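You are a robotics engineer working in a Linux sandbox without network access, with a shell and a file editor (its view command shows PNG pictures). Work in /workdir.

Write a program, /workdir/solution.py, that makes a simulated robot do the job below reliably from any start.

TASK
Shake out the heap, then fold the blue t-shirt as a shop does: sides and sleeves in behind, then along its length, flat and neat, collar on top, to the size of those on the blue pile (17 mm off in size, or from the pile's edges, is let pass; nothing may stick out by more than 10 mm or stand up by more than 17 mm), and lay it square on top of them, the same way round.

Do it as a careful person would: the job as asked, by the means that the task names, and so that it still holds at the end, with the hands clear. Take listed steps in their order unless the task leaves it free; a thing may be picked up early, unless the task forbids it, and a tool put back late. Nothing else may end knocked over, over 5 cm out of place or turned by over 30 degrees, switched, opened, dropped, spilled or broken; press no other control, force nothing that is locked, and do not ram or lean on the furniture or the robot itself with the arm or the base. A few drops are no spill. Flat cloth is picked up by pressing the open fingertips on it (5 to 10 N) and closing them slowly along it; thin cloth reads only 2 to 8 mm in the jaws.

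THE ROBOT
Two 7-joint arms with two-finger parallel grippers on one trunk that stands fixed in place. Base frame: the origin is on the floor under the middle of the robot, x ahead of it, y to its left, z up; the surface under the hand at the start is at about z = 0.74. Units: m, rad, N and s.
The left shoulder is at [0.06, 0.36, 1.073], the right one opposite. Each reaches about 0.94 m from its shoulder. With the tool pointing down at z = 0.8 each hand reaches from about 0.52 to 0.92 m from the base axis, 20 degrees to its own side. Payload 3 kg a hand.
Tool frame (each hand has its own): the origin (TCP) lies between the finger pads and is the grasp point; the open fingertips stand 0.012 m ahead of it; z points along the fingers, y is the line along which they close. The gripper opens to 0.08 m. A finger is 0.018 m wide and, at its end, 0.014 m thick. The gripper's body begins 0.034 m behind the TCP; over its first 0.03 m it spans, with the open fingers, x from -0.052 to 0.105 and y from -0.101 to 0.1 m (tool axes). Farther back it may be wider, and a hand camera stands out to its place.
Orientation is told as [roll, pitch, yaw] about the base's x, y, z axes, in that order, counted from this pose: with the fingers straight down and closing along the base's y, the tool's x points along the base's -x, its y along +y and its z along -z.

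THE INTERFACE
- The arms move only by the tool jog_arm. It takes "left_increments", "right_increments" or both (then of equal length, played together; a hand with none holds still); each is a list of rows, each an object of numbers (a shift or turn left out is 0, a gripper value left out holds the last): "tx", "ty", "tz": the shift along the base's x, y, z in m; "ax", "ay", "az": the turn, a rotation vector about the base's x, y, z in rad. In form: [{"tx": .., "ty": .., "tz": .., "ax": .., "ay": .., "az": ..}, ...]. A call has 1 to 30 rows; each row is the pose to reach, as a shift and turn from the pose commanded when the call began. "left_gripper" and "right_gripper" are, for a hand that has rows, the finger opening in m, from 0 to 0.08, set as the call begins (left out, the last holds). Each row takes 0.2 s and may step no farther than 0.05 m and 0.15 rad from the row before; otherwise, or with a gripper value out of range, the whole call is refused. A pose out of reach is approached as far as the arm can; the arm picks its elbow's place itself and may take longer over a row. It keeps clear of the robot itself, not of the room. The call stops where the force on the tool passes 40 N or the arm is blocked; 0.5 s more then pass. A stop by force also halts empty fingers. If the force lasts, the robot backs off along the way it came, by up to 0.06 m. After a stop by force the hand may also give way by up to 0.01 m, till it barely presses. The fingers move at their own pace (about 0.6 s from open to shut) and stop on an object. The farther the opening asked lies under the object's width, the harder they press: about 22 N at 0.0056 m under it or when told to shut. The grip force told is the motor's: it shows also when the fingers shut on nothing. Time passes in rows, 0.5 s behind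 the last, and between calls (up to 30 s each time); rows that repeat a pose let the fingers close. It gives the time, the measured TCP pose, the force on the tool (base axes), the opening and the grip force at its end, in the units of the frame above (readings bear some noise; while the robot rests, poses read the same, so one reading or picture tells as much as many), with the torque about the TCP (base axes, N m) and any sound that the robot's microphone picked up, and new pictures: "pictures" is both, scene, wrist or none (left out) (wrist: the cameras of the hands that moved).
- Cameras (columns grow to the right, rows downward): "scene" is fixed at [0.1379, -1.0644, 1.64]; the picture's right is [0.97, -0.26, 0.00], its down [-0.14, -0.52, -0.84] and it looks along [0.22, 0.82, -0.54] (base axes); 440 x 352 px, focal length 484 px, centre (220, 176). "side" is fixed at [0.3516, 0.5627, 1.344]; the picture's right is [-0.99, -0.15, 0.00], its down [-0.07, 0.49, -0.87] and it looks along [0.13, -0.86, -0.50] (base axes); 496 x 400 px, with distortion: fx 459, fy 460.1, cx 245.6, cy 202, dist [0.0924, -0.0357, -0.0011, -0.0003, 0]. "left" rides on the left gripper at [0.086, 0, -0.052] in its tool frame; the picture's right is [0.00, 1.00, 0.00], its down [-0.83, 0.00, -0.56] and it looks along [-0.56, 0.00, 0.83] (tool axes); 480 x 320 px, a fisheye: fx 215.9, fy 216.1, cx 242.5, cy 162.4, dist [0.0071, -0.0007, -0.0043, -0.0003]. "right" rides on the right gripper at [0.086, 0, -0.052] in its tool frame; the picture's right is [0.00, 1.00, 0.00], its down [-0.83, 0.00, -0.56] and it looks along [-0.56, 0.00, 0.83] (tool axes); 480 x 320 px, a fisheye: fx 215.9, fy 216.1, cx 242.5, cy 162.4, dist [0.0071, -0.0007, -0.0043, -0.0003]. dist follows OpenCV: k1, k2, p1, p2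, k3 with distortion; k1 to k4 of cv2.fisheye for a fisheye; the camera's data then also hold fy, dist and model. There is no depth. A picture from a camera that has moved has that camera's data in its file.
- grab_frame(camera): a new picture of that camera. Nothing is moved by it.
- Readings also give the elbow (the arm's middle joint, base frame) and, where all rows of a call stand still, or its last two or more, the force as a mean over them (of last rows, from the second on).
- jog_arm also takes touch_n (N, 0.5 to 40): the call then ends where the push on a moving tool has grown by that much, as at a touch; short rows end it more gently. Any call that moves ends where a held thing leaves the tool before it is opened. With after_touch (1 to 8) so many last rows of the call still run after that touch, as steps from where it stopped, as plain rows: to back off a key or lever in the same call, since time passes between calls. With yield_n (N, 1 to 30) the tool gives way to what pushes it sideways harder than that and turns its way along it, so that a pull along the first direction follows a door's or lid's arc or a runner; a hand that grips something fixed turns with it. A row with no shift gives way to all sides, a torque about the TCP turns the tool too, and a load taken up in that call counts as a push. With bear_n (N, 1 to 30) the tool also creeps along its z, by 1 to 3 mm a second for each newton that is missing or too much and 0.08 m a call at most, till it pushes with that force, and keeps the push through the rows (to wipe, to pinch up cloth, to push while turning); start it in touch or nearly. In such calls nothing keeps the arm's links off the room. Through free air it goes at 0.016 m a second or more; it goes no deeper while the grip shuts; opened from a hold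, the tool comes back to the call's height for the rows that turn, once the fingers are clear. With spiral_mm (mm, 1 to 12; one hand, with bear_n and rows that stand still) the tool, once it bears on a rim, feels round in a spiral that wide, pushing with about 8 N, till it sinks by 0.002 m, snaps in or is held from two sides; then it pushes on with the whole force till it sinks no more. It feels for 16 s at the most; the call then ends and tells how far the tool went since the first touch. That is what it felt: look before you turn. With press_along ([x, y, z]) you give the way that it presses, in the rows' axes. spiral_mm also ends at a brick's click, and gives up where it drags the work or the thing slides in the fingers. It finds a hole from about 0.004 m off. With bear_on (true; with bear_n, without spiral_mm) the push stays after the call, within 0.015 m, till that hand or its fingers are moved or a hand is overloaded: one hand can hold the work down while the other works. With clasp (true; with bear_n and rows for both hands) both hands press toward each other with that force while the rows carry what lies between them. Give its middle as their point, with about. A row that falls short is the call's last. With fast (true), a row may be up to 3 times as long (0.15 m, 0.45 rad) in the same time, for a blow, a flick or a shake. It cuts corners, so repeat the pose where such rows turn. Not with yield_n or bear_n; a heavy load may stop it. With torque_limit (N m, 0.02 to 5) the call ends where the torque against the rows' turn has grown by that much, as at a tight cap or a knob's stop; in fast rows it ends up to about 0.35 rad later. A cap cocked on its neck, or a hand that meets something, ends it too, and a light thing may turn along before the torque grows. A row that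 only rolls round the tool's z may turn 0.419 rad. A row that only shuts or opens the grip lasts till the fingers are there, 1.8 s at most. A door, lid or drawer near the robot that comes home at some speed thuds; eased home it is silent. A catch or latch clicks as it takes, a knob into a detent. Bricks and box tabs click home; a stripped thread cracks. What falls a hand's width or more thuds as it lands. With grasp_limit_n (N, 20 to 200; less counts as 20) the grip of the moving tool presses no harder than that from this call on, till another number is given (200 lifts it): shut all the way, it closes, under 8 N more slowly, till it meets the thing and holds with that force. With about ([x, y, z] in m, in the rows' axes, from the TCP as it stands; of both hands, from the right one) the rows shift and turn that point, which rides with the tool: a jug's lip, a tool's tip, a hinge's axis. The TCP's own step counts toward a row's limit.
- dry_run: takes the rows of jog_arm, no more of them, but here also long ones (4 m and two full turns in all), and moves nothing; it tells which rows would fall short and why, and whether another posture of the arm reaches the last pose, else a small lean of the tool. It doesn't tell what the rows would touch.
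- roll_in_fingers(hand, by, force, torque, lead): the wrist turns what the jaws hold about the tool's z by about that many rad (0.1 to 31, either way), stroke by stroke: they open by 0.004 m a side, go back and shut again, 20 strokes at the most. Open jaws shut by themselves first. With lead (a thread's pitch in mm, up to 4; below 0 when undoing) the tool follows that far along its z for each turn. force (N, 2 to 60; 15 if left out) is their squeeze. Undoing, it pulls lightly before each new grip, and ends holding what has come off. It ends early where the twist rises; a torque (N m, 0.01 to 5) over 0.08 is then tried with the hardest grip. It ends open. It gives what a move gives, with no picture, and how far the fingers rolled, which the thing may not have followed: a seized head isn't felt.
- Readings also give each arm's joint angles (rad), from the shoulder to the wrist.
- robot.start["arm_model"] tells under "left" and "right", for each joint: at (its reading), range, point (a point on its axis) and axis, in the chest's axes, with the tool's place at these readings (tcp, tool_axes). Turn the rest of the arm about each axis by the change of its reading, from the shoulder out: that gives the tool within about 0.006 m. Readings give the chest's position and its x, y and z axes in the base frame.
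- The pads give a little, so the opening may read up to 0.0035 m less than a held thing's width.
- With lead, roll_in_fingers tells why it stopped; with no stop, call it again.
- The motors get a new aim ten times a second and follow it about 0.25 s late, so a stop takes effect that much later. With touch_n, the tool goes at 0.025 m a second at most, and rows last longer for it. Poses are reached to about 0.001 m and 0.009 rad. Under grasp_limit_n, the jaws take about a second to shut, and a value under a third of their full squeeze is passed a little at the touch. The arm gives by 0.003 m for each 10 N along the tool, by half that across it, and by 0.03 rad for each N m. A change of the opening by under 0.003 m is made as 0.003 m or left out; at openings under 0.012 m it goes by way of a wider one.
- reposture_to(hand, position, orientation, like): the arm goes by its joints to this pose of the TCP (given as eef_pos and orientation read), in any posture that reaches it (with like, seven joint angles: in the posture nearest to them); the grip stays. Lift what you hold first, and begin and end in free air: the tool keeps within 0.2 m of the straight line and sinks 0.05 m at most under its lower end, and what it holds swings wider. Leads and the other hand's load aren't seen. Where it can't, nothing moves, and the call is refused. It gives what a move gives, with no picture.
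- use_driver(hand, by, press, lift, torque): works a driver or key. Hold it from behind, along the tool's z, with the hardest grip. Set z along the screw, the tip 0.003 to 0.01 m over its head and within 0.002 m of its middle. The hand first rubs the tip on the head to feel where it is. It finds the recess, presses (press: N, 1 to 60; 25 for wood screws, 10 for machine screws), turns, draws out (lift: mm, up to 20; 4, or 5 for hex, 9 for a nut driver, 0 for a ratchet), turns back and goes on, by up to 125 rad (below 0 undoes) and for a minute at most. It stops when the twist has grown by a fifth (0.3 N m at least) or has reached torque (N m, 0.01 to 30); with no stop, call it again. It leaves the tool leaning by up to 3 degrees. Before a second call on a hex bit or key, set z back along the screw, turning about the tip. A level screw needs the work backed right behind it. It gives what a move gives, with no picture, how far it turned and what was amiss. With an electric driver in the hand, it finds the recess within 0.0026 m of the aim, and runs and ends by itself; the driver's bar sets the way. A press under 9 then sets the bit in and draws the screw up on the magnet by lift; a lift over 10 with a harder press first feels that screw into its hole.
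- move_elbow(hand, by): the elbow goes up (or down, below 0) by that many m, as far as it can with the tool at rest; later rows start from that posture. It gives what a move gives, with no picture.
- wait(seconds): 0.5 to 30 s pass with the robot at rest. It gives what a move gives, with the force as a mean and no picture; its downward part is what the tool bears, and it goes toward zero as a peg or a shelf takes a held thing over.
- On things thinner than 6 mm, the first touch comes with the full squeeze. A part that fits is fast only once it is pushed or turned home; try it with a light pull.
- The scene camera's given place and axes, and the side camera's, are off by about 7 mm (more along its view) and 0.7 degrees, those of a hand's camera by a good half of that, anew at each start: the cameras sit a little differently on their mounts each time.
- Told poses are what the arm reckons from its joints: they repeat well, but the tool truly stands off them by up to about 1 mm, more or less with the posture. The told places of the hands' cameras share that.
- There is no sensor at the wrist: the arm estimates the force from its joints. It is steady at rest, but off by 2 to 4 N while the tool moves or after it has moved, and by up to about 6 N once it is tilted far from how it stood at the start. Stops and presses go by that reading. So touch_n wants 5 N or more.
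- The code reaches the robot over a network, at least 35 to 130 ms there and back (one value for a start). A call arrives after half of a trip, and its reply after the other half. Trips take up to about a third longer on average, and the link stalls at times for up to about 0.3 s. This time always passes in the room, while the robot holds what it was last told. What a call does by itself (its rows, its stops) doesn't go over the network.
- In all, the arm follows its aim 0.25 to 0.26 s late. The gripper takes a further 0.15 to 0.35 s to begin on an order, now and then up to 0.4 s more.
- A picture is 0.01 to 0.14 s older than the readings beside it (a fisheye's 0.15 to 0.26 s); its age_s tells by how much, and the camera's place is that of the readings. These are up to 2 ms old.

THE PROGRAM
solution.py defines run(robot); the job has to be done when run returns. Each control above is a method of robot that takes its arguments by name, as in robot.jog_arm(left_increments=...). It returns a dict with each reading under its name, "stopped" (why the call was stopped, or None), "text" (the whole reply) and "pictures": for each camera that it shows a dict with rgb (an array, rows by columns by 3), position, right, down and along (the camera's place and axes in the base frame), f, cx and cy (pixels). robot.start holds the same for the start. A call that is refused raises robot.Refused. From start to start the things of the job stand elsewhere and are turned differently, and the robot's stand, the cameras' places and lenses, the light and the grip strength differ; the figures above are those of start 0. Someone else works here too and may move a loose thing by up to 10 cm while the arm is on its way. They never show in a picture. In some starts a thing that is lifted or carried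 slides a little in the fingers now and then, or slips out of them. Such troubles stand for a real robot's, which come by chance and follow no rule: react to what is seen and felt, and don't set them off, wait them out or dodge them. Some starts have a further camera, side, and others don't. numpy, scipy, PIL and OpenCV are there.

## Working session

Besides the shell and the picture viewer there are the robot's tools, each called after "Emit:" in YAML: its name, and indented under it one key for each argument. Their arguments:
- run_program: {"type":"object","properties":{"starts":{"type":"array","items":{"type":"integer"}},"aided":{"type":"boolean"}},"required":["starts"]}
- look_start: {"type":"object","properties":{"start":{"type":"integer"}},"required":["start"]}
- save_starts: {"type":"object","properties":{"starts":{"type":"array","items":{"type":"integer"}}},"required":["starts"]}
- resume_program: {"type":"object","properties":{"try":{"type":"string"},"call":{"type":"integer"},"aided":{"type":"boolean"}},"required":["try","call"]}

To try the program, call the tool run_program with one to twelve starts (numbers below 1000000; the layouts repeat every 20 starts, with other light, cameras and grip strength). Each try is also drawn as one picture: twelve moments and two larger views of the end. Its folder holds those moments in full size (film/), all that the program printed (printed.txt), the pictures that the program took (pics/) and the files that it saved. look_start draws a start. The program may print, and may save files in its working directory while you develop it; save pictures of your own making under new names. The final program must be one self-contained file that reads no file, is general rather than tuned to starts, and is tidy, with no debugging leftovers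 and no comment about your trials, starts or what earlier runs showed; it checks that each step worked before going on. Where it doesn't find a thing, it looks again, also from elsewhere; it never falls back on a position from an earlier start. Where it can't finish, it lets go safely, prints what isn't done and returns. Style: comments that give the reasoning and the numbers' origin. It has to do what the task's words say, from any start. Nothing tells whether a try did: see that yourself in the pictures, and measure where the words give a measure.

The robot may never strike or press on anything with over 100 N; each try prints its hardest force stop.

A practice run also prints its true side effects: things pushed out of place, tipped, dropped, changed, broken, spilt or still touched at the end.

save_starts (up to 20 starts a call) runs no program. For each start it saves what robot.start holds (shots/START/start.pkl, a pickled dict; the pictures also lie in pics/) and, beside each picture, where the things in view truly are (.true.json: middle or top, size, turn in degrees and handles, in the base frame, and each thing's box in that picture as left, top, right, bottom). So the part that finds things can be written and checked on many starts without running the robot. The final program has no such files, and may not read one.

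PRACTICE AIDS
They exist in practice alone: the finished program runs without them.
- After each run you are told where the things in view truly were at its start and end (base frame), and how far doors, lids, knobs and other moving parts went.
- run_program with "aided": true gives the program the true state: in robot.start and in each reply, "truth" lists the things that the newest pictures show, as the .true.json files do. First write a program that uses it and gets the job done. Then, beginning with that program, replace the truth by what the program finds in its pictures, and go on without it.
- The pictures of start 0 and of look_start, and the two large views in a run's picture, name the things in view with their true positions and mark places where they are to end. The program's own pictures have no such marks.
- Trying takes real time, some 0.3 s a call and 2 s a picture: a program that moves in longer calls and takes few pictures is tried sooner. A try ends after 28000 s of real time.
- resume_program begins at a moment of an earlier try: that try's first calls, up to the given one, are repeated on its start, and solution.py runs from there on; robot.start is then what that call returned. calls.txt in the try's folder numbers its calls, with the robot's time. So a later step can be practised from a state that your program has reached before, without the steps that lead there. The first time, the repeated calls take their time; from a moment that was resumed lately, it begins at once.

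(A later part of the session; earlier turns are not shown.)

```bash
cd /workdir; sed -n 1,430p src/d_job.py
```

```text
# -------------------------------------------------------------------------------------- the job

CLEAR = TABLE + 0.19    # hands pass over the heap (0.13 m) and all other things at this height
FINGERTIP = 0.012       # the fingertips stand this far ahead of the TCP, from the task
DIAGONAL = 0.455        # a cuff and the other cuff, or the far hem corner, held this far apart are not yet taut
NARROW = -0.24          # the splay that keeps the wrists apart when the fingers are 0.15 m from each other
PATIENCE = 1300         # s, time for three tries; after that a poor fold is finished rather than undone


class Job:
    def __init__(self, robot):
        self.arms = Arms(robot)
        self.error = {hand: np.zeros(6) for hand in HANDS}     # of the cameras' mounts
        self.pile = self.table = None
        self.middle = 0.05      # y of the middle of the free stretch of table, till it has been seen
        self.twist = {}         # of each hand that shares the shirt, against the line between them
        self.missed = []        # places on the heap's rim where the jaws came up empty
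        self.laid = None        # the way that the hands went when they last laid the shirt down
        self.covered = False    # whether the shirt may be lying on the pile
        self.faults = []        # what was let pass, for want of time to begin anew

    def require(self, fine, fault):
        if fine:
            return
        if self.arms.state["time"] < PATIENCE:
            raise Setback(fault)
        self.faults.append(fault)

    # -------------------------------------------------------------------------------- looking

    def picture(self, hand):
        return self.arms.call("grab_frame", camera=hand)["pictures"][hand]

    def rise(self, hands=HANDS):
        low = [hand for hand in hands if self.arms.pose(hand)[2] < CLEAR - 0.02]
        if not low:
            return
        try:
            self.arms.dash(self.arms.level(low, CLEAR))
        except Setback:     # one arm is in the other's way, and each has room toward its own side
            self.arms.move({hand: self.arms.level([hand], CLEAR)[hand] + [0, 0.1 * SIDE[hand], 0, 0, 0, 0] for hand in low})

    @staticmethod
    def parked(hand):
        return pose_at((0.45, 0.42 * SIDE[hand]), 1.08)

    def go(self, goals, opening=0.08):
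        """Takes empty hands to poses well over the table, by way of their own sides if they get in each other's way."""
        self.rise(goals)
        try:
            self.arms.dash(goals, opening=opening, rest=1)
        except Setback:
            for hand in goals:
                try:
                    self.arms.dash({hand: np.r_[self.parked(hand)[:3], self.arms.pose(hand)[3:]]})
                except Setback:
                    pass    # the other hand may have to leave first
            for hand in goals:
                self.arms.straighten_elbow(hand, always=True)
            self.arms.dash({hand: self.parked(hand) for hand in goals}, goals, opening=opening, rest=1)

    def find_pile(self):
        """Looks for the emblem on top of the pile, from one place after another."""
        top = self.pile.top if self.pile else TABLE + 0.04      # two folded shirts, till it is measured
        places = [self.pile.emblem + [0.05, 0]] if self.pile else []
        for place in places + [(0.5, -0.33), (0.55, -0.5), (0.5, -0.1), (0.62, -0.3)]:
            self.go({"right": camera_over(place, 1.22), "left": self.parked("left")})
            picture = self.picture("right")
            emblem = View(picture, self.error["right"], top).emblem_near(place, 0.25)
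            if emblem is not None:
                return np.r_[emblem, top], picture
        raise GiveUp("the blue pile was not found")

    def calibrate(self):
        """Finds how the hand cameras truly sit, from the pile's emblem as seen from several sides.

        Their given places are some 4 mm and 0.4 degrees off, which is a third of all that the fold
        may miss by. The error turns with the hand while the emblem stays, so both can be solved for.
        """
        for _ in range(3):
            emblem, picture = self.find_pile()
            pictures = [("right", picture)]
            # Offset from the emblem, height, yaw and tilt: near and far, and from opposite sides.
            for hand, offset, z, yaw, tilt in (
                    ("right", (0.03, 0.0), 1.0, 0.0, 0.2), ("right", (0.15, -0.06), 1.1, 1.5, 0.3),
                    ("right", (0.1, -0.02), 1.0, 2.9, 0.6), ("right", (0.1, -0.02), 1.25, 2.9, 0.35),
                    ("left", (0.0, 0.28), 1.05, 0.0, 0.25), ("left", (0.0, 0.27), 1.03, -1.57, 0.9),
                    ("left", (0.05, 0.25), 1.1, -3.0, 0.4)):
                aside = pose_at((0.45, min(emblem[1] - 0.12, -0.42)), 1.08) if hand == "left" else self.parked("left")
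                if pictures[-1][0] != hand:
                    self.go({OTHER[hand]: aside})
                try:
                    self.go({hand: camera_over(emblem[:2] + offset, z, yaw, tilt)})
                except Setback:
                    pass    # a picture from where the hand got to serves as well
                pictures.append((hand, self.picture(hand)))

            sights = []
            for hand, picture in pictures:
                seen_at = View(picture, np.zeros(6), emblem[2]).emblem_near(emblem[:2], 0.15)
                if seen_at is not None:
                    sights.append((HANDS.index(hand), picture, project(picture, np.r_[seen_at, emblem[2]], np.zeros(6))))

            def misfit(unknowns):
                errors = unknowns[3:].reshape(2, 6)
                pixels = [project(picture, unknowns[:3], errors[index]) - pixel for index, picture, pixel in sights]
                # Each is weighed by its spread: 0.4 px, and 2.5 mm and 0.0045 rad about each axis.
                return np.r_[np.ravel(pixels) / 0.4, np.ravel(errors / np.repeat([0.0025, 0.0045], 3))]
            fit = least_squares(misfit, np.r_[emblem, np.zeros(12)], x_scale=0.003)
            # A worse fit than 2 px means that the pile was moved meanwhile.
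            if len(sights) >= 6 and np.abs(fit.fun[:-12]).max() < 5:
                self.error = dict(zip(HANDS, fit.x[3:].reshape(2, 6)))
                return fit.x[:3]
        raise GiveUp("the hand cameras could not be checked against the pile")

    def measure_pile(self, emblem):
        """From close above, where the top shirt hides the flanks of those beneath."""
        for _ in range(3):
            self.go({"right": camera_over(emblem[:2] + [0.03, 0], 1.08, tilt=0.2), "left": self.parked("left")})
            view = View(self.picture("right"), self.error["right"], emblem[2])
            seen_at = view.emblem_near(emblem[:2], 0.15)
            if seen_at is not None and np.linalg.norm(seen_at - emblem[:2]) < 0.02:
                self.pile = Pile(view, seen_at)
                return
            emblem = self.find_pile()[0] if seen_at is None else np.r_[seen_at, emblem[2]]
        raise Setback("the pile could not be measured")

    @property
    def width(self):
        """Of the folded shirt: midway between the top shirt's and that of the whole pile, which is 0.012 m more."""
        return self.pile.width + 0.005

    @property
    def strip_width(self):
        """With only its sides folded in; their rounded edges then flatten and spread by 0.007 m."""
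        return self.width - 0.007

    @property
    def length(self):
        """Of the folded shirt; the whole pile is 0.016 m longer than its top shirt shows."""
        return self.pile.length + 0.008

    def look(self):
        """Maps the table anew with both cameras, and from more places if the shirt is not all in view."""
        x = min(self.table.edge + 0.24, 0.53) if self.table else 0.5
        views = []
        for tilt, spread in ((0.28, 0.22), (0.6, 0.22), (0.1, 0.36)):
            self.go({hand: camera_over((x, self.middle + spread * SIDE[hand]), 1.22, tilt=tilt) for hand in HANDS})
            for hand in HANDS:
                self.arms.straighten_elbow(hand)
            pictures = {hand: self.picture(hand) for hand in HANDS}
            views += [View(pictures[hand], self.error[hand], TABLE + 0.003) for hand in HANDS]
            if len(views) == 2 and not self.covered:
                emblem = View(pictures["right"], self.error["right"], self.pile.top).emblem_near(self.pile.emblem, 0.13)
                if emblem is not None and np.linalg.norm(emblem - self.pile.emblem) > 0.005:
                    self.measure_pile(np.r_[emblem, self.pile.top])
                if self.table is None:
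                    continue    # the first map has to reach the wall
            self.table = Table(views, self.pile, self.table)
            if self.table.whole:
                break
        if self.table.shirt is None and not self.covered:
            raise Setback("the shirt was not found")

    def site(self):
        """The hem's frame for folding: collar at the table's front edge, where both hands reach all of the shirt."""
        room = [0.095, 0, 0, 0.05, 0, 0, 0]     # a hand needs more at the hem than along a cuff
        corners = np.c_[SHIRT, room + room[-2::-1]]
        between = (SHIRT + np.roll(SHIRT, 1, axis=0)) / 2
        x = self.table.edge + 0.035 + COLLAR_TIP[1]
        places = [Frame((x, y), (-1, 0)) for y in sorted(np.arange(-0.2, 0.2, 0.005), key=abs)]
        return self.table.best_place(places, np.vstack([corners, np.pad(between, ((0, 0), (0, 1)))]))

    # -------------------------------------------------------------------------------- handling

    def pinch_pose(self, hand, xy, yaw, opening, beside=None):
        """A pose with both fingertips on the table at xy, as near to this yaw and to upright as room and reach allow."""
        # The line of closing matters more than the camera's side.
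        choices = [(abs(np.sin(turn)) + 0.2 * abs(turn) + abs(pitch), turn, pitch)
                   for turn in np.radians(np.arange(-180, 180, 15)) for pitch in np.arange(-0.48, 0.5, 0.08)]
        for _, turn, pitch in sorted(choices):
            turned = unwound(hand, xy, yaw + turn)
            pose = pose_at(xy, TABLE + FINGERTIP, turned, pitch * heading(turned))
            if wrist_limited(hand, xy, turned) != turned or not NEAREST < wrist_distance(hand, pose) < FARTHEST:
                continue
            if self.table.has_room_for(pose, opening) and (beside is None or hands_gap(pose, beside) > 0.05):
                return pose
        raise Setback(f"no room for the {hand} hand at the cloth")

    def approach(self, poses, opening):
        """Brings hands over these poses, and an idle one out of their way."""
        goals = {hand: np.r_[pose[:2], CLEAR, pose[3:]] for hand, pose in poses.items()}
        goals.update({hand: self.parked(hand) for hand in HANDS if hand not in poses and not self.arms.holds(hand)})
        self.go(goals, opening)

    def press(self, poses, opening, thickness=0.0, force=7):
        """Presses the open fingertips on cloth of this thickness; 7 N is midway in the task's 5 to 10."""
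        self.approach(poses, opening)
        self.arms.move({hand: pose + [0, 0, thickness + 0.007, 0, 0, 0] for hand, pose in poses.items()})
        self.arms.follow({hand: [self.arms.pose(hand)] * 4 for hand in poses}, bear_n=force)

    def pinch(self, poses, opening, thickness=0.0):
        """Picks up flat cloth by closing the pressed fingertips along it."""
        arms = self.arms
        self.press(poses, opening, thickness)
        try:
            arms.stay(poses, opening=0, bear_n=7, grasp_limit_n=60)
        except Setback:     # a fingertip has caught on the bare table; the hand has eased off since
            arms.stay(poses, opening=0, grasp_limit_n=60)
        self.check_hold(poses)

    def check_hold(self, hands):
        for hand in hands:
            if not self.arms.holds(hand):
                raise Setback(f"the {hand} hand has no cloth in it")

    def pair_poses(self, left, right):
        """Poses for two corners with the cameras turned outward, so that the shirt will hang square between the jaws."""
        if arms_gap({"left": left, "right": right}) < 0.11:     # the robot keeps its arms about 0.09 m apart
            raise Setback("the arms would have to cross")
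        course = bearing(left - right) - QUARTER
        pose = self.pinch_pose("left", left, course - QUARTER, 0.035)
        return {"left": pose, "right": self.pinch_pose("right", right, course + QUARTER, 0.035, beside=pose)}

    def pinch_pair(self, pairs):
        """Takes the first of these (left, right) pairs of corners that the hands can get at; False if there is none."""
        for pair in pairs:
            try:
                poses = self.pair_poses(*pair)
            except Setback:
                continue
            self.pinch(poses, 0.035)
            self.note_twist()
            return True
        return False

    def shared_hold(self):
        """Where both hands are, as [x, y, z, course, span]; the left hand is on the left of the course."""
        left, right = (self.arms.pose(hand)[:3] for hand in HANDS)
        return np.r_[(left + right) / 2, wrap(bearing(left - right) - QUARTER), np.linalg.norm((left - right)[:2])]

    def note_twist(self):
        course = self.shared_hold()[3]
        self.twist = {hand: self.arms.pose(hand)[3] - course for hand in HANDS}

    def hold_poses(self, hold, splay=0.0):
        """Both hands' poses for a shared hold; splay points their fingers away from each other, or below 0 together."""
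        poses = {}
        for hand in HANDS:
            outward = SIDE[hand] * leftward(heading(hold[3]))
            xy = hold[:2] + hold[4] / 2 * outward
            poses[hand] = pose_at(xy, hold[2], wrist_limited(hand, xy, hold[3] + self.twist[hand]), splay * outward)
        return poses

    def carry(self, *holds, splay=0.0, **options):
        """Moves both hands through shared holds, in legs short enough to keep the span while they turn."""
        waypoints, last = [], self.shared_hold()
        for hold in map(np.asarray, holds):
            legs = int(np.ceil(abs(hold[3] - last[3]) / 0.25 + 1e-9))
            waypoints += [self.hold_poses(last + (hold - last) * (leg + 1) / legs, splay) for leg in range(legs)]
            last = hold
        self.arms.move(*waypoints, **options)
        self.check_hold(HANDS)

    def shake(self, hands):
        up, down = self.arms.shifted(hands, (0, 0, 0)), self.arms.shifted(hands, (0, 0, -0.08))
        self.arms.follow({hand: [down[hand], up[hand]] * 3 + [up[hand]] for hand in hands}, fast=True)
        self.check_hold(hands)

    def stretch(self, most):
        """Draws the hands apart to this span, or till the cloth between them is just straight; gives the span."""
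        self.carry(np.r_[self.shared_hold()[:4], most], step=0.01, touch_n=6)
        if self.arms.state["stopped"]:      # at 6 N the knit and the arms have given 0.026 m
            self.carry(self.shared_hold() - [0, 0, 0, 0, 0.026])
        return self.shared_hold()[4]

    def release(self, hands, onward=(0, 0), lift=0.008):
        """Opens the jaws and strokes the pinched bit flat in the direction onward, then lifts off."""
        self.arms.stay(hands, opening=0.03)
        stroke = [(0.25, lift), (0.6, lift), (1, lift)] if np.any(onward) else []
        self.arms.move(*(self.arms.shifted(hands, np.r_[np.multiply(onward, share), up])
                         for share, up in stroke + [(1, 0.012), (1, 0.03), (1, 0.07)]))

    def let_go(self):
        """Puts down whatever is held, on the free part of the table, and opens the hands."""
        holding = [hand for hand in HANDS if self.arms.holds(hand) and self.arms.pose(hand)[2] > TABLE + 0.06]
        try:
            if holding:
                idle = {hand: self.parked(hand) for hand in HANDS if hand not in holding}
                if idle:
                    self.go(idle)
                here = np.mean([self.arms.pose(hand)[:3] for hand in holding], axis=0)
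                shift = np.r_[self.table.edge + 0.22, self.middle, max(here[2], TABLE + 0.4)] - here
                self.arms.move(self.arms.shifted(holding, shift * [0, 0, 1]), self.arms.shifted(holding, shift))
                self.arms.move(self.arms.level(holding, TABLE + 0.1))
        except Setback:
            pass    # then it is let go where it is
        self.arms.stay(HANDS, opening=0.04)
        self.rise()

    # --------------------------------------------------------------------------- shaking out

    def pinch_tip(self, choices):
        """Takes the first of these (hand, tip of the shirt) that there is room for; gives that hand."""
        shirt = thick_part(self.table.shirt)
        centre = MAP_XY[shirt].mean(axis=0)
        for hand, tip in sorted(choices, key=lambda choice: sum(np.linalg.norm(choice[1] - place) < 0.04
                                                                for place in self.missed)):
            try:
                pose = self.pinch_pose(hand, just_inside(shirt, tip), bearing(centre - tip), 0.045)
            except Setback:
                continue
            self.missed.append(tip)
            self.pinch({hand: pose}, 0.045)
            self.missed.pop()
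            return hand
        raise Setback("no edge of the shirt can be reached")

    def pinch_off_pile(self):
        """Takes a shirt that lies wholly on the pile by its middle; gives the hand that has it."""
        place = self.pile.origin
        self.pinch({"right": pose_at(place, self.pile.top + FINGERTIP, unwound("right", place, 0))}, 0.045, 0.02)
        self.arms.move(self.arms.level(["right"], TABLE + 0.5))     # straight up, so as not to drag the pile
        return "right"

    def trail(self, hand):
        """Shakes the shirt from one hand and draws it down along the table like a rope, lowest point first."""
        x, side = self.table.edge + 0.2, SIDE[hand]
        start, end = (x, self.middle - 0.17 * side), (x, self.middle + 0.24 * side)
        self.go({OTHER[hand]: pose_at((0.4, -0.52 * side), 1.1)})
        here = self.arms.pose(hand)
        # No point of the shirt is farther than 0.52 m from another.
        self.arms.move({hand: pose_at(here, max(here[2], TABLE + 0.3), here[3])},
                       {hand: pose_at(start, TABLE + 0.55, -side * QUARTER)}, step=0.045, turn=0.14)
        self.shake([hand])
        self.arms.move({hand: pose_at(end, TABLE + 0.13, -side * QUARTER, (0, -0.25 * side))}, step=0.045)
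        self.check_hold([hand])

    def pinch_far_end(self, hand):
        """Takes the end of the trailed shirt that is farthest from the other hand: a hem corner or a cuff."""
        holder = self.arms.pose(OTHER[hand])
        for x in (holder[0] + 0.04, holder[0] + 0.12):
            self.go({hand: camera_over((x, self.middle + 0.18 * SIDE[hand]), 1.15)})
            shirt = shirt_in([View(self.picture(hand), self.error[hand], TABLE + 0.005)], self.pile)
            if shirt is not None:
                rim = outline(shirt)
                rim = rim[SIDE[hand] * (rim[:, 1] - holder[1]) > 0.12]
                if len(rim):
                    tip = rim[np.argmax(np.linalg.norm(rim - holder[:2], axis=1))]
                    pose = self.pinch_pose(hand, just_inside(shirt, tip), bearing(holder[:2] - tip), 0.045, holder)
                    return self.pinch({hand: pose}, 0.045)
        raise Setback("the end of the trailed shirt was not found")

    def hang(self, span):
        """Lifts the shirt in both hands and shakes it, so high that it would swing over all things if one lost it."""
        hold = self.shared_hold()
        low = np.r_[hold[:2], max(hold[2], TABLE + 0.1), hold[3], min(hold[4], span)]
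        half = np.r_[(hold[:2] + [self.table.edge + 0.14, self.middle]) / 2, TABLE + 0.27, hold[3] / 3, low[4]]
        self.carry(low, half, np.r_[self.table.edge + 0.12, self.middle, TABLE + 0.6, 0, low[4]], step=0.045)
        self.shake(HANDS)

    def lay(self, end, span, length):
        """Draws the hanging shirt down along a 45 degree slope, so that this length of it lies flat behind the hands.

        The hands finish at the frame end, heading along it. The last 0.04 m are level, which pulls
        out any slack. Low as they then are, the hands may have to splay to keep their cameras over
        other things; past 0.3 rad the wrists would meet.
        """
        course = bearing(end.along)
        for height, splay in itertools.product((0.022, 0.032, 0.045, 0.065), (0, 0.15, 0.3)):
            holds = [np.r_[end.at(0, v), TABLE + height, course, span] for v in (-0.04, 0)]
            if all(self.table.has_room_for(within_reach(hand, pose), 0.03)
                   for hold in holds for hand, pose in self.hold_poses(hold, splay).items()):
                break
        self.carry(np.r_[end.at(0, height - length - 0.04), TABLE + length, course, span], splay=splay, rest=2)
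        self.carry(*holds, splay=splay, step=0.03)
        self.release(HANDS, 0.02 * end.along, lift=0.004)
        self.laid = end.along

    def shake_out(self, corners=()):
        """From any tangle to the shirt laid out double along its diagonal.

        The lowest point of a hanging shirt is a hem corner or a cuff, and hung from that, the
        lowest is the cuff or corner opposite. Where corners are known, as (hand, tip), it begins
        with one; each side of the shirt then stays with its hand from here to the folding site.
        """
        shirt = self.table.shirt
        hand = self.pinch_off_pile() if shirt is None else self.pinch_tip([*corners, *rim_tips(shirt)])
        for turn in range(1 if corners else 0, 5):
            self.trail(hand)
            self.covered = False
            hand = OTHER[hand]
            self.pinch_far_end(hand)
            self.note_twist()
            if turn > 0:
                self.hang(0.33)
                span = self.stretch(DIAGONAL)
                if span > 0.4 or turn == 4:     # no nearer pair of corners spans that much
                    break
            self.arms.stay([OTHER[hand]], opening=0.06)
            self.arms.move(self.arms.shifted([OTHER[hand]], (0, -0.05 * SIDE[hand], 0.05)))
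        self.shake(HANDS)
        # Either end may be the cuff; the other cuff then lies 0.31 m behind the line, off its middle.
        shape = [(side * u, v, room) for side in (1, -1)
                 for u, v, room in ((0.25, 0, 0.06), (0.11, -0.31, 0.07), (0.2, -0.15, 0))]
        places = [Frame((self.table.edge + x, self.middle + y), heading(course))
                  for course in (0, 0.2, -0.2, 0.4, -0.4, 0.55, -0.55) for x in (0.36, 0.38, 0.4, 0.34)
                  for y in np.arange(-0.08, 0.08, 0.01)]
        self.lay(self.table.best_place(places, shape), span, 0.31)

    def lay_by_corners(self):
        """Hangs the doubled shirt by two neighbouring corners, which opens it, and lays it down again."""
        pairs = loose_corner_pairs(self.table.shirt, self.laid)
        if not self.pinch_pair([ordered for pair in pairs for ordered in (pair, pair[::-1])]):
            return False
        self.hang(0.40)
        span = self.stretch(DIAGONAL)
        # By the hem or by one side it hangs at full length, by the cuffs only as far as they are from the hem.
        self.lay(Frame((min(self.table.edge + 0.43, 0.72), self.middle), (1, 0)), span, 0.34 if span > 0.4 else 0.38)
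        return True

    def turn_over(self, hem):
        """Hangs a shirt that lies face up by its hem corners and lays it face down on the folding site.

        As it is lifted, its sleeves droop toward its back. So they end on top if they curl, where
        they can be swept open; without the turn they would end underneath, out of reach.
        """
        shirt = self.table.shirt
        if not self.pinch_pair([[just_inside(shirt, hem_corner(shirt, hem, side)) for side in (1, -1)]]):
```

```bash
cd /workdir; sed -n '431,$p' src/d_job.py
```

```text
            return False
        self.hang(0.29)
        span = self.stretch(0.302)      # the hem's width, less what lies beyond the fingers
        self.lay(Frame(self.site().origin - [0.015, 0], (1, 0)), span, 0.41)
        return True

    @staticmethod
    def hand_for(frame, side):
        return "left" if side * frame.across[1] > 0 else "right"

    def open_sleeve(self, frame, side):
        """Sweeps outward just over a sleeve, which unrolls its end if that has curled over onto it."""
        hand, start = self.hand_for(frame, side), frame.at(side * 0.12, 0.325)
        course = unit(side * frame.across - 0.45 * frame.along)     # square to the line that a sleeve curls along
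        for length in (0.11, 0.09, 0.07):
            try:    # the room is checked 0.015 m farther out, for the cloth that the fingers push along
                pose = self.pinch_pose(hand, start + (length + 0.015) * course, bearing(-course), 0.025)
            except Setback:
                continue
            begin, end = (np.r_[start + run * course, pose[2] + 0.008, pose[3:]] for run in (0, length))
            self.approach({hand: begin}, 0.025)
            self.arms.move({hand: begin})
            self.arms.move({hand: end}, {hand: end + [0, 0, 0.04, 0, 0, 0]}, step=0.015)
            return

    def flat_frame(self, frame):
        """The frame of the open shirt, if its body lies flat on the folding site."""
        frame, misfit = settle(self.table.shirt, frame, firm_edges({}))
        site = self.site()
        on_site = np.linalg.norm(frame.at(0, 0.2) - site.at(0, 0.2)) < 0.05 and frame.along @ site.along > 0.97
        flat = np.percentile(np.abs(misfit), 90) < 0.008 and np.abs(misfit).max() < 0.02
        return frame if on_site and flat else None

    def make_ready(self, frame):
        """Opens the sleeves of a shirt that lies face down; gives its frame if it can then be folded as it lies."""
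        # A tip that stays turned in by up to 0.03 m is no thicker than the pinch leaves it anyway.
        for sweeps_left, turned_in in ((2, 0.012), (1, 0.028), (0, 0.028)):
            frame = self.flat_frame(frame)
            if frame is None:
                break
            curled = [side for side in (1, -1)
                      if abs(frame.local(cuff_tip(self.table.shirt, frame, side))[0]) < CUFF_TIP[0] - turned_in]
            if not curled:
                return frame
            if sweeps_left:
                for side in curled:
                    self.open_sleeve(frame, side)
                self.look()
        return None

    def spread_out(self):
        """Works on the shirt till it lies open and face down on the folding site; gives its frame there."""
        lays_left, setbacks = 0, 0
        for _ in range(20):
            try:
                self.look()
                self.middle = self.site().origin[1]
                shirt = self.table.shirt
                hem = None if shirt is None else find_hem(shirt)
                face_up = hem and shows_front(shirt, self.table.white, hem)
                frame = self.make_ready(hem) if hem and not face_up else None
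                if frame:
                    return frame
                # A doubled shirt covers 0.06 m^2 at least, a heap less than half of that.
                doubled = lays_left > 0 and not hem and area(shirt) > 0.05
                if setbacks < 2 and (face_up and self.turn_over(hem) or doubled and self.lay_by_corners()):
                    lays_left -= 1
                else:
                    self.shake_out(sided_tips(self.table.shirt, hem, face_up) if hem else ())
                    lays_left = 3
                setbacks = 0
            except Setback:
                setbacks += 1
                self.let_go()
        raise GiveUp("the shirt could not be spread out")

    # ------------------------------------------------------------------------------- folding

    def track(self, frame, folds):
        """Looks again, and gives the frame of the partly folded shirt as it lies now."""
        self.look()
        frame, misfit = settle(self.table.shirt, frame, firm_edges(folds))
        if np.median(np.abs(misfit)) > 0.008:
            raise Setback("the shirt no longer lies as it was folded")
        return frame

    def arc(self, ends):
        """Takes pinched cloth over to the poses ends, on half an ellipse: low, so that the rest stays lying."""
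        angles = np.linspace(0, np.pi, 17)[1:]
        paths = {}
        for hand, end in ends.items():
            start = self.arms.pose(hand)
            rise = 0.3 * np.linalg.norm((end - start)[:2])
            paths[hand] = [start + (end - start) * (1 - np.cos(angle)) / 2 + [0, 0, rise * np.sin(angle), 0, 0, 0]
                           for angle in angles]
        self.arms.follow(paths)
        self.check_hold(ends)

    def square_pinch(self, frame, side, place):
        """A pose at place that closes square to the side folds, within 37 degrees; None if there is no room for one.

        A ridge that is pinched up across the fold would be too stiff to turn over.
        """
        yaw = bearing(-frame.along)
        with suppress(Setback):
            pose = self.pinch_pose(self.hand_for(frame, side), place, yaw, 0.03)
            return pose if abs(np.sin(pose[3] - yaw)) < 0.6 else None

    def push_in(self, frame, side):
        """Slides a sleeve inward under the fingertips if a hand has no room at its cuff; False if it has."""
        shirt, hand, inward = self.table.shirt, self.hand_for(frame, side), -side * frame.across
        tip = cuff_tip(shirt, frame, side)
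        for way in np.arange(0, 0.065, 0.008):
            if self.square_pinch(frame, side, just_inside(shirt, tip) + way * inward) is not None:
                break
        if way == 0:
            return False
        pose = self.pinch_pose(hand, just_inside(shirt, tip, 0.08), bearing(-inward), 0.025)
        self.press({hand: pose}, 0.025, force=5)
        self.arms.move(self.arms.shifted([hand], np.r_[(way + 0.008) * inward, 0]), step=0.015, rest=1, bear_n=5)
        self.arms.move(self.arms.shifted([hand], (0, 0, 0.07)))
        return True

    def fold_over(self, frame, tip, home, line, height):
        """Takes a tip of the cloth, which lay at home (u, v) when flat, to its mirror image in the line at u = line.

        It is also pulled 0.012 m toward the collar, which keeps the side seam taut and so the fold straight.
        """
        side = np.sign(home[0])
        hand = self.hand_for(frame, side)
        for radius in np.arange(0.028, 0.125, 0.012):   # farther in, if there is no room at the tip
            pose = self.square_pinch(frame, side, just_inside(self.table.shirt, tip, radius))
            if pose is not None:
                break
        else:
            raise Setback("no room for a hand at the shirt's side")
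        self.pinch({hand: pose}, 0.03)
        u, v = frame.local(frame.at(*home) + pose[:2] - tip)
        self.arc({hand: pose_at(frame.at(2 * side * line - u, v + 0.012), TABLE + height, pose[3])})
        self.release([hand], -0.015 * side * frame.across)

    def fold_side(self, frame, side, folds):
        """Folds in one side, by its hem corner and then by its sleeve; gives the shirt's frame after that.

        The pinch takes up cloth, which brings the fold 0.012 m inside the line that the hand is
        mirrored in, and 0.02 m at the hem. That is left a little narrower, to hide under the collar half.
        """
        goal, height = self.strip_width / 2, 0.033
        if folds:   # the second fold makes up for what the first has missed by, and ends on top of its sleeve
            goal -= np.clip(np.median(folds[-side][COLLAR_HALF]) - goal, -0.01, 0.01)
            height += 0.006
        folds[side] = None
        corner, cuff = hem_corner(self.table.shirt, frame, side), frame.local(cuff_tip(self.table.shirt, frame, side))
        self.fold_over(frame, corner, frame.local(corner), goal + 0.011, 0.028)
        frame = self.track(frame, folds)
        if self.push_in(frame, side):
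            frame = self.track(frame, folds)
        self.fold_over(frame, cuff_tip(self.table.shirt, frame, side), cuff, goal + 0.012, height)
        frame = self.track(frame, folds)
        folds[side] = flank(self.table.shirt, frame, side, STATIONS)
        return frame

    def fold_sides(self, frame):
        """Folds both sides onto the back; gives the frame of the strip's middle line, and its width."""
        folds = {}
        for side in (1, -1):
            frame = self.fold_side(frame, side, folds)
        axis, flanks = strip_axis(self.table.shirt, frame)
        width = np.median(flanks.sum(axis=0)[COLLAR_HALF])
        self.require(abs(width - self.strip_width) < 0.014, "the shirt is not folded to the pile's width")
        self.require(flanks.max() < width / 2 + 0.012, "a side of the shirt is not folded straight")
        return axis, width

    def pinch_across(self, middle, course, width, thickness):
        """Takes the folded shirt with both hands near its two sides, the jaws closing along its length."""
        self.twist = {hand: -SIDE[hand] * QUARTER for hand in HANDS}
        span = max(width - 0.032, 0.15)     # any nearer, and the wrists would meet
        self.pinch(self.hold_poses(np.r_[middle, TABLE + FINGERTIP, course, span], -0.1), 0.04, thickness)
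        return span

    def fold_length(self, frame, width):
        """Takes the strip by the shoulders and lays its collar half over the hem half."""
        course = bearing(-frame.along)
        span = self.pinch_across(frame.at(0, SHOULDER_TOP[1]), course, width, 0.005)
        line = COLLAR_TIP[1] - self.length + 0.005      # the fold comes 0.01 m nearer the hem, and takes up 0.005 m
        self.arc(self.hold_poses(np.r_[frame.at(0, 2 * line - SHOULDER_TOP[1]), TABLE + 0.04, course, span], NARROW))
        self.release(HANDS, -0.02 * frame.along)

    # ------------------------------------------------------------------------------ stacking

    def inspect_packet(self, frame):
        """Checks the folded shirt; gives the frame at the middle of its fold, pointing to the collar, and its width."""
        self.look()
        rim = outline(self.table.shirt)
        u, v = frame.local(rim)
        edge = (np.abs(u) < 0.065) & (v > 0.12)
        if not edge.any() or v.max() > 0.26:
            raise Setback("the shirt is not folded along its length")
        slope, offset = np.polyfit(u[edge], v[edge], 1)
        fold = Frame(frame.at(0, offset), slope * frame.across - frame.along)
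        left, right = (flank(self.table.shirt, fold, side, (0.03, 0.05, 0.07)).mean() for side in (1, -1))
        fold = Frame(fold.at((left - right) / 2, 0), fold.along)

        if area(self.table.white & self.table.shirt) < 0.002:   # a third of the emblem
            raise Setback("the folded shirt does not show its front")
        # The collar lies rumpled till the shirt has hung once more, so the length is taken from where the fold is.
        self.require(abs(COLLAR_TIP[1] - 0.005 - offset - self.length) < 0.015, "the shirt is not folded to the pile's length")
        self.require(np.ptp(fold.local(rim)[0]) < self.width + 0.035, "something sticks out of the folded shirt")
        return fold, left + right

    def emblem_on_pile(self, height):
        """A view by the right hand's camera at this height over the pile, and the emblem in it or None."""
        view = View(self.picture("right"), self.error["right"], self.pile.top + height)
        return view, view.emblem_near(self.pile.emblem, 0.13)

    def stack(self, fold, width):
        """Lifts the packet by its fold, so that both halves hang straight, and lays it on the pile collar first."""
        self.measure_pile(np.r_[self.pile.emblem, self.pile.top])
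        span = self.pinch_across(fold.at(0, 0.017), bearing(fold.along), width, 0.007)
        start = self.shared_hold()
        self.carry(*(start + np.r_[0.17 * (1 - np.cos(angle)) * fold.along, 0.3 * np.sin(angle), 0, 0]
                     for angle in np.linspace(0, QUARTER, 8)[1:]), splay=NARROW, step=0.03)

        def hold(v, height):    # the pile's ridges stand 0.006 m over its emblem
            return np.r_[self.pile.at(0, v), self.pile.top + 0.006 + height, bearing(self.pile.along), span]
        self.covered, self.laid = True, None
        self.carry(hold(0.135, 0.28), hold(0.135, 0.24), splay=NARROW, step=0.03, rest=4)
        emblem = self.emblem_on_pile(0)[1]
        if emblem is not None and np.linalg.norm(emblem - self.pile.emblem) > 0.012:
            self.covered = False
            raise Setback("the pile has been moved")
        # The collar, 0.22 m under the hands, lands a little beyond its place and is drawn back to it,
        # which leaves no slack. The fold comes to lie 0.02 m behind the fingers.
        self.carry(hold(0.02 - self.length / 2, 0.03), splay=NARROW, step=0.02)
        self.release(HANDS)

    def inspect_stack(self):
        """Checks from above that the shirt lies on the pile like the one under it."""
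        pile = self.pile
        self.go({"right": camera_over(pile.origin, 1.12, tilt=0.2), "left": self.parked("left")})
        view, emblem = self.emblem_on_pile(0.02)
        self.require(emblem is not None and np.linalg.norm(emblem - pile.emblem) < 0.035,
                     "the shirt does not lie on the pile with its front in place")
        cloth = blobs(view.cloth & (np.linalg.norm(MAP_XY - pile.origin, axis=-1) < 0.22), 0)
        u, v = pile.local(outline(cloth[0])) if cloth else (np.inf, np.inf)
        self.require(max(np.max(np.abs(u)) - self.width / 2, np.max(np.abs(v)) - self.length / 2) < 0.02,
                     "the shirt stands out over the pile's edge")

    def do(self):
        """Any step that goes wrong leaves the shirt on the table, and the job begins anew from there."""
        self.measure_pile(self.calibrate())
        for _ in range(5):
            try:
                frame, width = self.fold_sides(self.spread_out())
                self.fold_length(frame, width)
                self.stack(*self.inspect_packet(frame))
                return self.inspect_stack()
            except Setback as setback:
                print(f"Beginning anew: {setback}.")
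                self.faults.clear()
                self.let_go()
        raise GiveUp("no fold came out right")


def run(robot):
    job = Job(robot)
    try:
        job.do()
        print("Not fully done: " + "; ".join(job.faults) + "." if job.faults else "The shirt lies folded on the pile.")
    except (Setback, GiveUp) as reason:
        print(f"Not done: the shirt is not folded on the pile, because {reason}.")
        with suppress(Setback):
            job.let_go()
    with suppress(Setback):
        job.go({hand: job.parked(hand) for hand in HANDS})
```

```bash
cd /workdir; cat dev/fake.py; echo ------; cat dev/hook.py; echo -----; cat dev/x3.py; echo ----; cat dev/sum.sh; echo ----; cat dev/build.sh; ls dev; ls runs 2>/dev/null | tail -20; ls
```

```text
"""A kinematic stand-in for the robot, with a drawn table, to catch crashes before a real run."""
import sys, os, pickle, copy; sys.path[:0] = ['/workdir', '/workdir/dev']; os.makedirs('/tmp/fake', exist_ok=True); os.chdir('/tmp/fake')
import numpy as np, cv2, solution as S
from scipy.spatial.transform import Rotation as Rot
ST = pickle.load(open('/workdir/shots/0/start.pkl', 'rb'))
BLUE, WOOD, WHITE = (55, 90, 160), (200, 150, 90), (230, 228, 220)
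def inpoly(P, poly):
    m = S.polygon_mask(poly); return S.sample(m, P)
class Fake:
    class Refused(Exception): pass
    def __init__(s, shapes):
        s.start = copy.deepcopy(ST); s.st = {k: v for k, v in s.start.items() if k != 'pictures'}; s.shapes = shapes; s.k = 0; s.stopped = None
        for h in S.HANDS: s.st[h + '_joint angles'] = [0] * 7
    def R(s, h): return Rot.from_euler('xyz', s.st[h + '_orientation']).as_matrix() @ S.FINGERS_DOWN
    def out(s, **k): return {**copy.deepcopy(s.st), 'stopped': None, 'text': '', **k}
    def jog_arm(s, **a):
        held = all(0.001 < s.st[h + '_width'] < 0.02 for h in S.HANDS); anyheld = any(0.001 < s.st[h + '_width'] < 0.02 for h in S.HANDS)
        for h in S.HANDS:
            rows = a.get(h + '_increments')
            if not rows: continue
            assert len(rows) <= 30
            last = np.zeros(6); k = 3 if a.get('fast') else 1
            for r in rows:
                v = np.array([r[c] for c in ('tx', 'ty', 'tz', 'ax', 'ay', 'az')])
                assert np.linalg.norm(v[:3] - last[:3]) <= 0.05 * k + 1e-6, ('long', v, last)
                assert (Rot.from_rotvec(v[3:]) * Rot.from_rotvec(last[3:]).inv()).magnitude() <= 0.15 * k + 1e-6, ('turn', v, last)
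                last = v
            if 'touch_n' in a: last = last * 0.7
            R = Rot.from_rotvec(last[3:]).as_matrix() @ s.R(h)
            s.st[h + '_eef_pos'] = (np.array(s.st[h + '_eef_pos']) + last[:3]).tolist(); s.st[h + '_orientation'] = Rot.from_matrix(R @ S.FINGERS_DOWN).as_euler('xyz').tolist()
            if h + '_gripper' in a: s.st[h + '_width'] = max(a[h + '_gripper'], 0.004)
        if anyheld and not any(0.001 < s.st[h + '_width'] < 0.02 for h in S.HANDS): s.k += 1
        s.st['time'] = round(s.st['time'] + 0.2 * len(rows or a.get('left_increments')) + 0.5, 1)
        return s.out(stopped='touch' if 'touch_n' in a else None)
    def reposture_to(s, **a): return s.out()
    def wait(s, **a): return s.out()
    def grab_frame(s, camera):
        p = dict(ST['pictures'][camera]); R = s.R(camera); p['position'] = np.array(s.st[camera + '_eef_pos']) + R @ S.CAMERA_ON_HAND
        c, n = np.cos(S.CAMERA_SLANT), np.sin(S.CAMERA_SLANT)
        p['right'], p['down'], p['along'] = R[:, 1], R @ [-c, 0, -n], R @ [-n, 0, c]
        u, v = np.meshgrid((np.arange(480) - p['cx']) / p['f'], (np.arange(320) - p['cy']) / p['fy']); t = np.hypot(u, v) + 1e-9
        d = (np.sin(t) / t)[..., None] * (u[..., None] * p['right'] + v[..., None] * p['down']) + np.cos(t)[..., None] * p['along']
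        def hit(z): return p['position'][:2] + d[..., :2] * ((z - p['position'][2]) / np.minimum(d[..., 2:], -1e-3))
        P = hit(0.74); im = np.full((320, 480, 3), 150, np.uint8); im[(P[..., 0] > 0.255) & (P[..., 0] < 0.895) & (P[..., 1] > -0.52)] = WOOD
        im[(P[..., 0] > 0.3) & (P[..., 0] < 0.7) & (P[..., 1] > 0.345)] = (30, 130, 120); im[(P[..., 0] > 0.64) & (P[..., 0] < 0.87) & (P[..., 1] < -0.22)] = WHITE
        polys, ball = s.shapes[min(s.k, len(s.shapes) - 1)]
        for q in polys: im[inpoly(P, q)] = BLUE
        if ball is not None: im[np.linalg.norm(P - ball, axis=-1) < 0.046] = WHITE
        P = hit(0.777); F = S.Frame((0.44, -0.33), S.heading(0.2)); u, v = F.local(P)
        im[(abs(u) < 0.088) & (abs(v) < 0.107)] = BLUE; im[np.hypot(u, v + 0.033) < 0.046] = WHITE; im[(abs(u) < 0.055) & (abs(v + 0.095) < 0.006)] = WHITE
        p['rgb'] = cv2.GaussianBlur(im, (0, 0), 0.7); return s.out(pictures={camera: p})
def flat(o, a, up):
    F = S.Frame(o, S.heading(a)); return [F.at(*S.SHIRT.T)], (F.at(0, 0.3) if up else None)
if __name__ == '__main__':
    heap = ([np.array([[0.35, -0.15], [0.5, -0.15], [0.53, 0], [0.4, 0.05]])], None)
    diag = ([np.array([[0.64, -0.19], [0.33, -0.04], [0.38, 0.17], [0.53, 0.27], [0.64, 0.31]])], None)
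    X = flat((0.72, 0.05), np.pi, False); F = S.Frame((0.72, 0.05), (-1, 0))
    def cut(lo, hi, v0=0): return [F.at(np.clip(S.SHIRT[:, 0], lo, hi), np.maximum(S.SHIRT[:, 1], v0))], None
    pack = ([F.at(np.array([-0.09, 0.09, 0.09, -0.09]), np.array([0, 0, 0.205, 0.205]))], F.at(0, 0.11))
    shapes = [heap, diag, flat((0.35, 0.05), 0, False), flat((0.525, -0.04), np.pi / 2, False), X, X, cut(-1, 0.09), cut(-1, 0.09), cut(-0.09, 0.09), pack, ([], None)]
    S.run(Fake(shapes)); os.system("grep -E '^(>>>|!!!|===|VIEW|    [-A-Z])' /tmp/fake/log.txt | cut -c1-200; grep '^\\[' /tmp/fake/log.txt | tail -2")
------


# ---- development logging (not part of the final program)
import time as _time, json as _json
_LOG = open('log.txt', 'w'); _T0 = _time.time(); _N = [0]
def log(*a): print(*a, file=_LOG, flush=True)
_call = Arms.call
def _logged(self, name, **kw):
    try: res = _call(self, name, **kw)
    except Setback as e:
        _N[0] += 1; log(f'[{_N[0]}] REFUSED', e); raise
    _N[0] += 1; s = self.state
    import sys
    f = sys._getframe(1); chain = []
    while f is not None and len(chain) < 8:
        if f.f_code.co_name not in ('follow', 'move', 'dash', 'stay', 'run', '<module>', '<dictcomp>', 'wrapper'): chain.append(f.f_code.co_name)
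        if f.f_code.co_name == 'run': break
        f = f.f_back
    if name == 'grab_frame': log(f"[{_N[0]}] snap {kw['camera']} {'<'.join(chain[:3])}")
    else:
        log(f"[{_N[0]}] {'<'.join(chain[:3])} {name if name != 'jog_arm' else ''} t={s['time']} real={_time.time()-_T0:.0f}", *[f"{h[0].upper()}{np.round(self.pose(h), 3).tolist()} w={s[h+'_width']} F={s[h+'_contact_force']}" for h in HANDS if h + '_increments' in kw or kw.get('hand') == h], 'STOP ' + str(res['stopped']) if res.get('stopped') else '')
        extra = [l for l in res['text'].split('\n') if l and not l.startswith(('time', 'left_', 'right_', 'chest', 'pictures', 'truth', 'left joints', 'right joints', 'stops so'))]
        if extra: log('      TEXT', extra)
        log('      Q', s['left_joint angles'], s['right_joint angles'])
    t = res.get('truth')
    if t and name == 'grab_frame':
        for o in (t['things'] if isinstance(t, dict) else t):
            if 't-shirt' in o['name']: log('   TRUTH', _json.dumps({k: v for k, v in o.items() if k != 'box'}))
    return res
Arms.call = _logged
def overlay(job, tag='', pts=()):
    try:
        T = job.table; V = T._views
        near = np.argmin([np.abs(MAP_XY[..., 1] - v.eye[1]) + 9 * ~v.seen + 1e-3 * i for i, v in enumerate(V)], axis=0)
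        im = np.clip(np.take_along_axis(np.stack([v.colour for v in V]), near[None, ..., None], 0)[0], 0, 255).astype(np.uint8)[..., ::-1].copy()
        np.savez_compressed('map_%03d.npz' % _N[0], im=im, shirt=T.shirt if T.shirt is not None else T.things & False, things=T.things, white=T.white, edge=T.edge, middle=job.middle)
    except Exception as e: log('overlay failed', e)
_tinit = Table.__init__
def _tinit2(self, views, *a): self._views = views; _tinit(self, views, *a)
Table.__init__ = _tinit2
class OutOfTime(Exception): pass
_LIMIT = [3000]
def mm(a): return np.round(1000 * np.asarray(a, float)).astype(int).tolist()
def _wrap(name):
    f = getattr(Job, name)
    def wrapper(self, *a, **k):
        if name in ('shake_out', 'lay_by_corners', 'turn_over') and _time.time() - _T0 > _LIMIT[0]: raise OutOfTime
        if name not in ('look', 'flat_frame', 'track', 'stretch', 'inspect_packet', 'fold_over', 'require', 'emblem_on_pile'): log(f'>>> {name} at call {_N[0]} t={self.arms.state["time"]}', *(['sided'] if name == 'shake_out' and a and a[0] else [a[1]] if name in ('open_sleeve', 'push_in') else []))
        try: r = f(self, *a, **k)
        except Setback as e:
            log(f'!!! {name} at call {_N[0]}: {e}'); raise
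        if name == 'look': overlay(self); log(f'=== look at call {_N[0]} area={0 if self.table.shirt is None else area(self.table.shirt):.4f}')
        if name == 'calibrate': log('    ERROR', _json.dumps({h: e.round(5).tolist() for h, e in self.error.items()}))
        if name == 'fold_sides': log('    STRIP', mm(r[0].origin), 'width', mm(r[1]), mm(strip_axis(self.table.shirt, r[0])[1].sum(0)))
        if name == 'fold_over': log('    OVER tip', mm(a[0].local(a[1])), 'home', mm(a[2]), 'line', mm(a[3]), 'end', mm(a[0].local(self.arms.pose(self.hand_for(a[0], np.sign(a[2][0])))[:2])), 'yaw off', round(float(np.degrees(wrap(self.arms.pose(self.hand_for(a[0], np.sign(a[2][0])))[3] - bearing(-a[0].along))))))
        if name == 'stretch': log(f'    -> span {r:.3f}')
        if name == 'measure_pile': log('    PILE', _json.dumps({k: np.round(v, 4).tolist() for k, v in vars(self.pile).items()}))
        if name == 'flat_frame':
            fr, mis = settle(self.table.shirt, a[0], firm_edges({})); log('    -> flat' if r else '    -> notflat', round(np.degrees(wrap(bearing(fr.along) - np.pi))), mm([np.percentile(abs(mis), 90), abs(mis).max()]), mm([abs(fr.local(cuff_tip(self.table.shirt, fr, s))[0]) for s in (1, -1)]), 'hem', mm([fr.local(hem_corner(self.table.shirt, fr, s))[1] for s in (1, -1)]))
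        if name in ('turn_over', 'lay_by_corners') and not r: log('    -> no pair')
        if name in ('track', 'spread_out'):
            log('    FRAME', _N[0], mm(r.origin), round(np.degrees(wrap(bearing(r.along) - np.pi)), 1), list(a[1]) if a else '')
            for s in (1, -1): log('    FLANK', s, mm(flank(self.table.shirt, r, s, np.arange(0.01, 0.41, 0.03))))
        if name == 'require' and not a[0]: log('!!! fault', a[1])
        if name == 'emblem_on_pile':
            log('    EMBLEM', a[0], None if r[1] is None else mm(self.pile.local(r[1])), mm(self.pile.local(self.pile.emblem)))
            if a[0]:
                u, v = self.pile.local(outline(blobs(r[0].cloth & (np.linalg.norm(MAP_XY - self.pile.origin, axis=-1) < 0.22), 0)[0])); log('    ONPILE', mm([u.min(), u.max(), v.min(), v.max()]))
        if name == 'inspect_packet':
            u, v = r[0].local(outline(self.table.shirt)); log('    PACKET', mm([u.min(), u.max(), v.min(), v.max()]))
        if name == 'inspect_packet': log('    FOLD', mm(r[0].origin), round(np.degrees(bearing(r[0].along)), 1), 'width', mm(r[1]), 'at v', mm(a[0].local(r[0].origin)))
        return r
    setattr(Job, name, wrapper)
for _n in 'look flat_frame track stretch measure_pile calibrate shake_out spread_out lay_by_corners turn_over let_go fold_sides fold_side fold_length inspect_packet require emblem_on_pile inspect_stack stack open_sleeve push_in fold_over'.split():
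    if hasattr(Job, _n): _wrap(_n)
_shows = shows_front
def shows_front(shirt, white, hem):
    r = _shows(shirt, white, hem); log('    -> ' + ('U' if r else 'D'), round(np.degrees(bearing(hem.along)))); return r
-----

def views(job, tag):
    p = job.pile; log('VIEWS', tag, _N[0])
    job.picture('right')
    job.go({'right': pose_at((0.45, -0.5), 1.1)})
    job.go({'left': camera_over(p.origin + [0.0, 0.33], 0.93, -QUARTER, 1.25)}); job.picture('left')
    job.go({'left': job.parked('left')})

PATIENCE = 0
def run(robot):
    job = Job(robot)
    try:
        job.do(); views(job, 'laid')
    except OutOfTime: log('!!! out of time')
    except (Setback, GiveUp) as e: log('!!! gave up', e)
----
#!/bin/bash
r=$1; shift
for s in "$@"; do echo -n "s$s: "; grep -E '^(>>>|!!!|    -> )' /workdir/runs/${r}_start$s/log.txt | grep -vE 'calibrate|measure_pile|spread_out|let_go' | sed -e 's/at call //' -e 's/ t=.*//' -e "s/'it is //g; s/'//g; s/lay_by_//; s/a sleeve is turned in/sleeve/; s/off the site/off/" | cut -c1-90 | tr '\n' '|' | sed -e 's/>>> //g' -e 's/  */ /g' -e 's/ -> //g'; grep -oE 't=[0-9.]+ real=[0-9]+' /workdir/runs/${r}_start$s/log.txt | tail -1; done
----
#!/bin/bash
cd /workdir; cat src/*.py > /tmp/core.py; cat src/*.py dev/hook.py "$@" > solution.py; python3 -m pyflakes solution.py 2>/dev/null | head
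build.sh
dv.py
e1.py
e10.py
e11.py
e12.py
e13.py
e14.py
e15.py
e2.py
e3.py
e4.py
e5.py
e6.py
e7.py
e8.py
e9.py
ed.py
fake.py
hook.py
kin.py
last.py
lg.sh
lib0.py
lib1.py
maps.py
mont.py
onpile.py
resume.py
seq.py
sh.sh
show.py
show6.py
state.py
states.json
sum.sh
t_cal.py
t_corners.py
t_dbl.py
t_face.py
t_lays.py
t_maps.py
t_pair.py
t_pile.py
t_sleeve.py
t_tab.py
t_zoom.py
vis.py
x1.py
x2.py
x3.py
x4.py
x5.py
x6.py
x7.py
xbuild.sh
021_start5
021_start6
021_start7
021_start8
021_start9
022_start3
023_start6
024_start3
025_start6
026_start6
027_start6
028_start12
028_start13
028_start14
028_start15
028_start16
028_start17
028_start18
028_start19
029_start12
dev
pics
runs
shots
solution.py
src
start0
view
```

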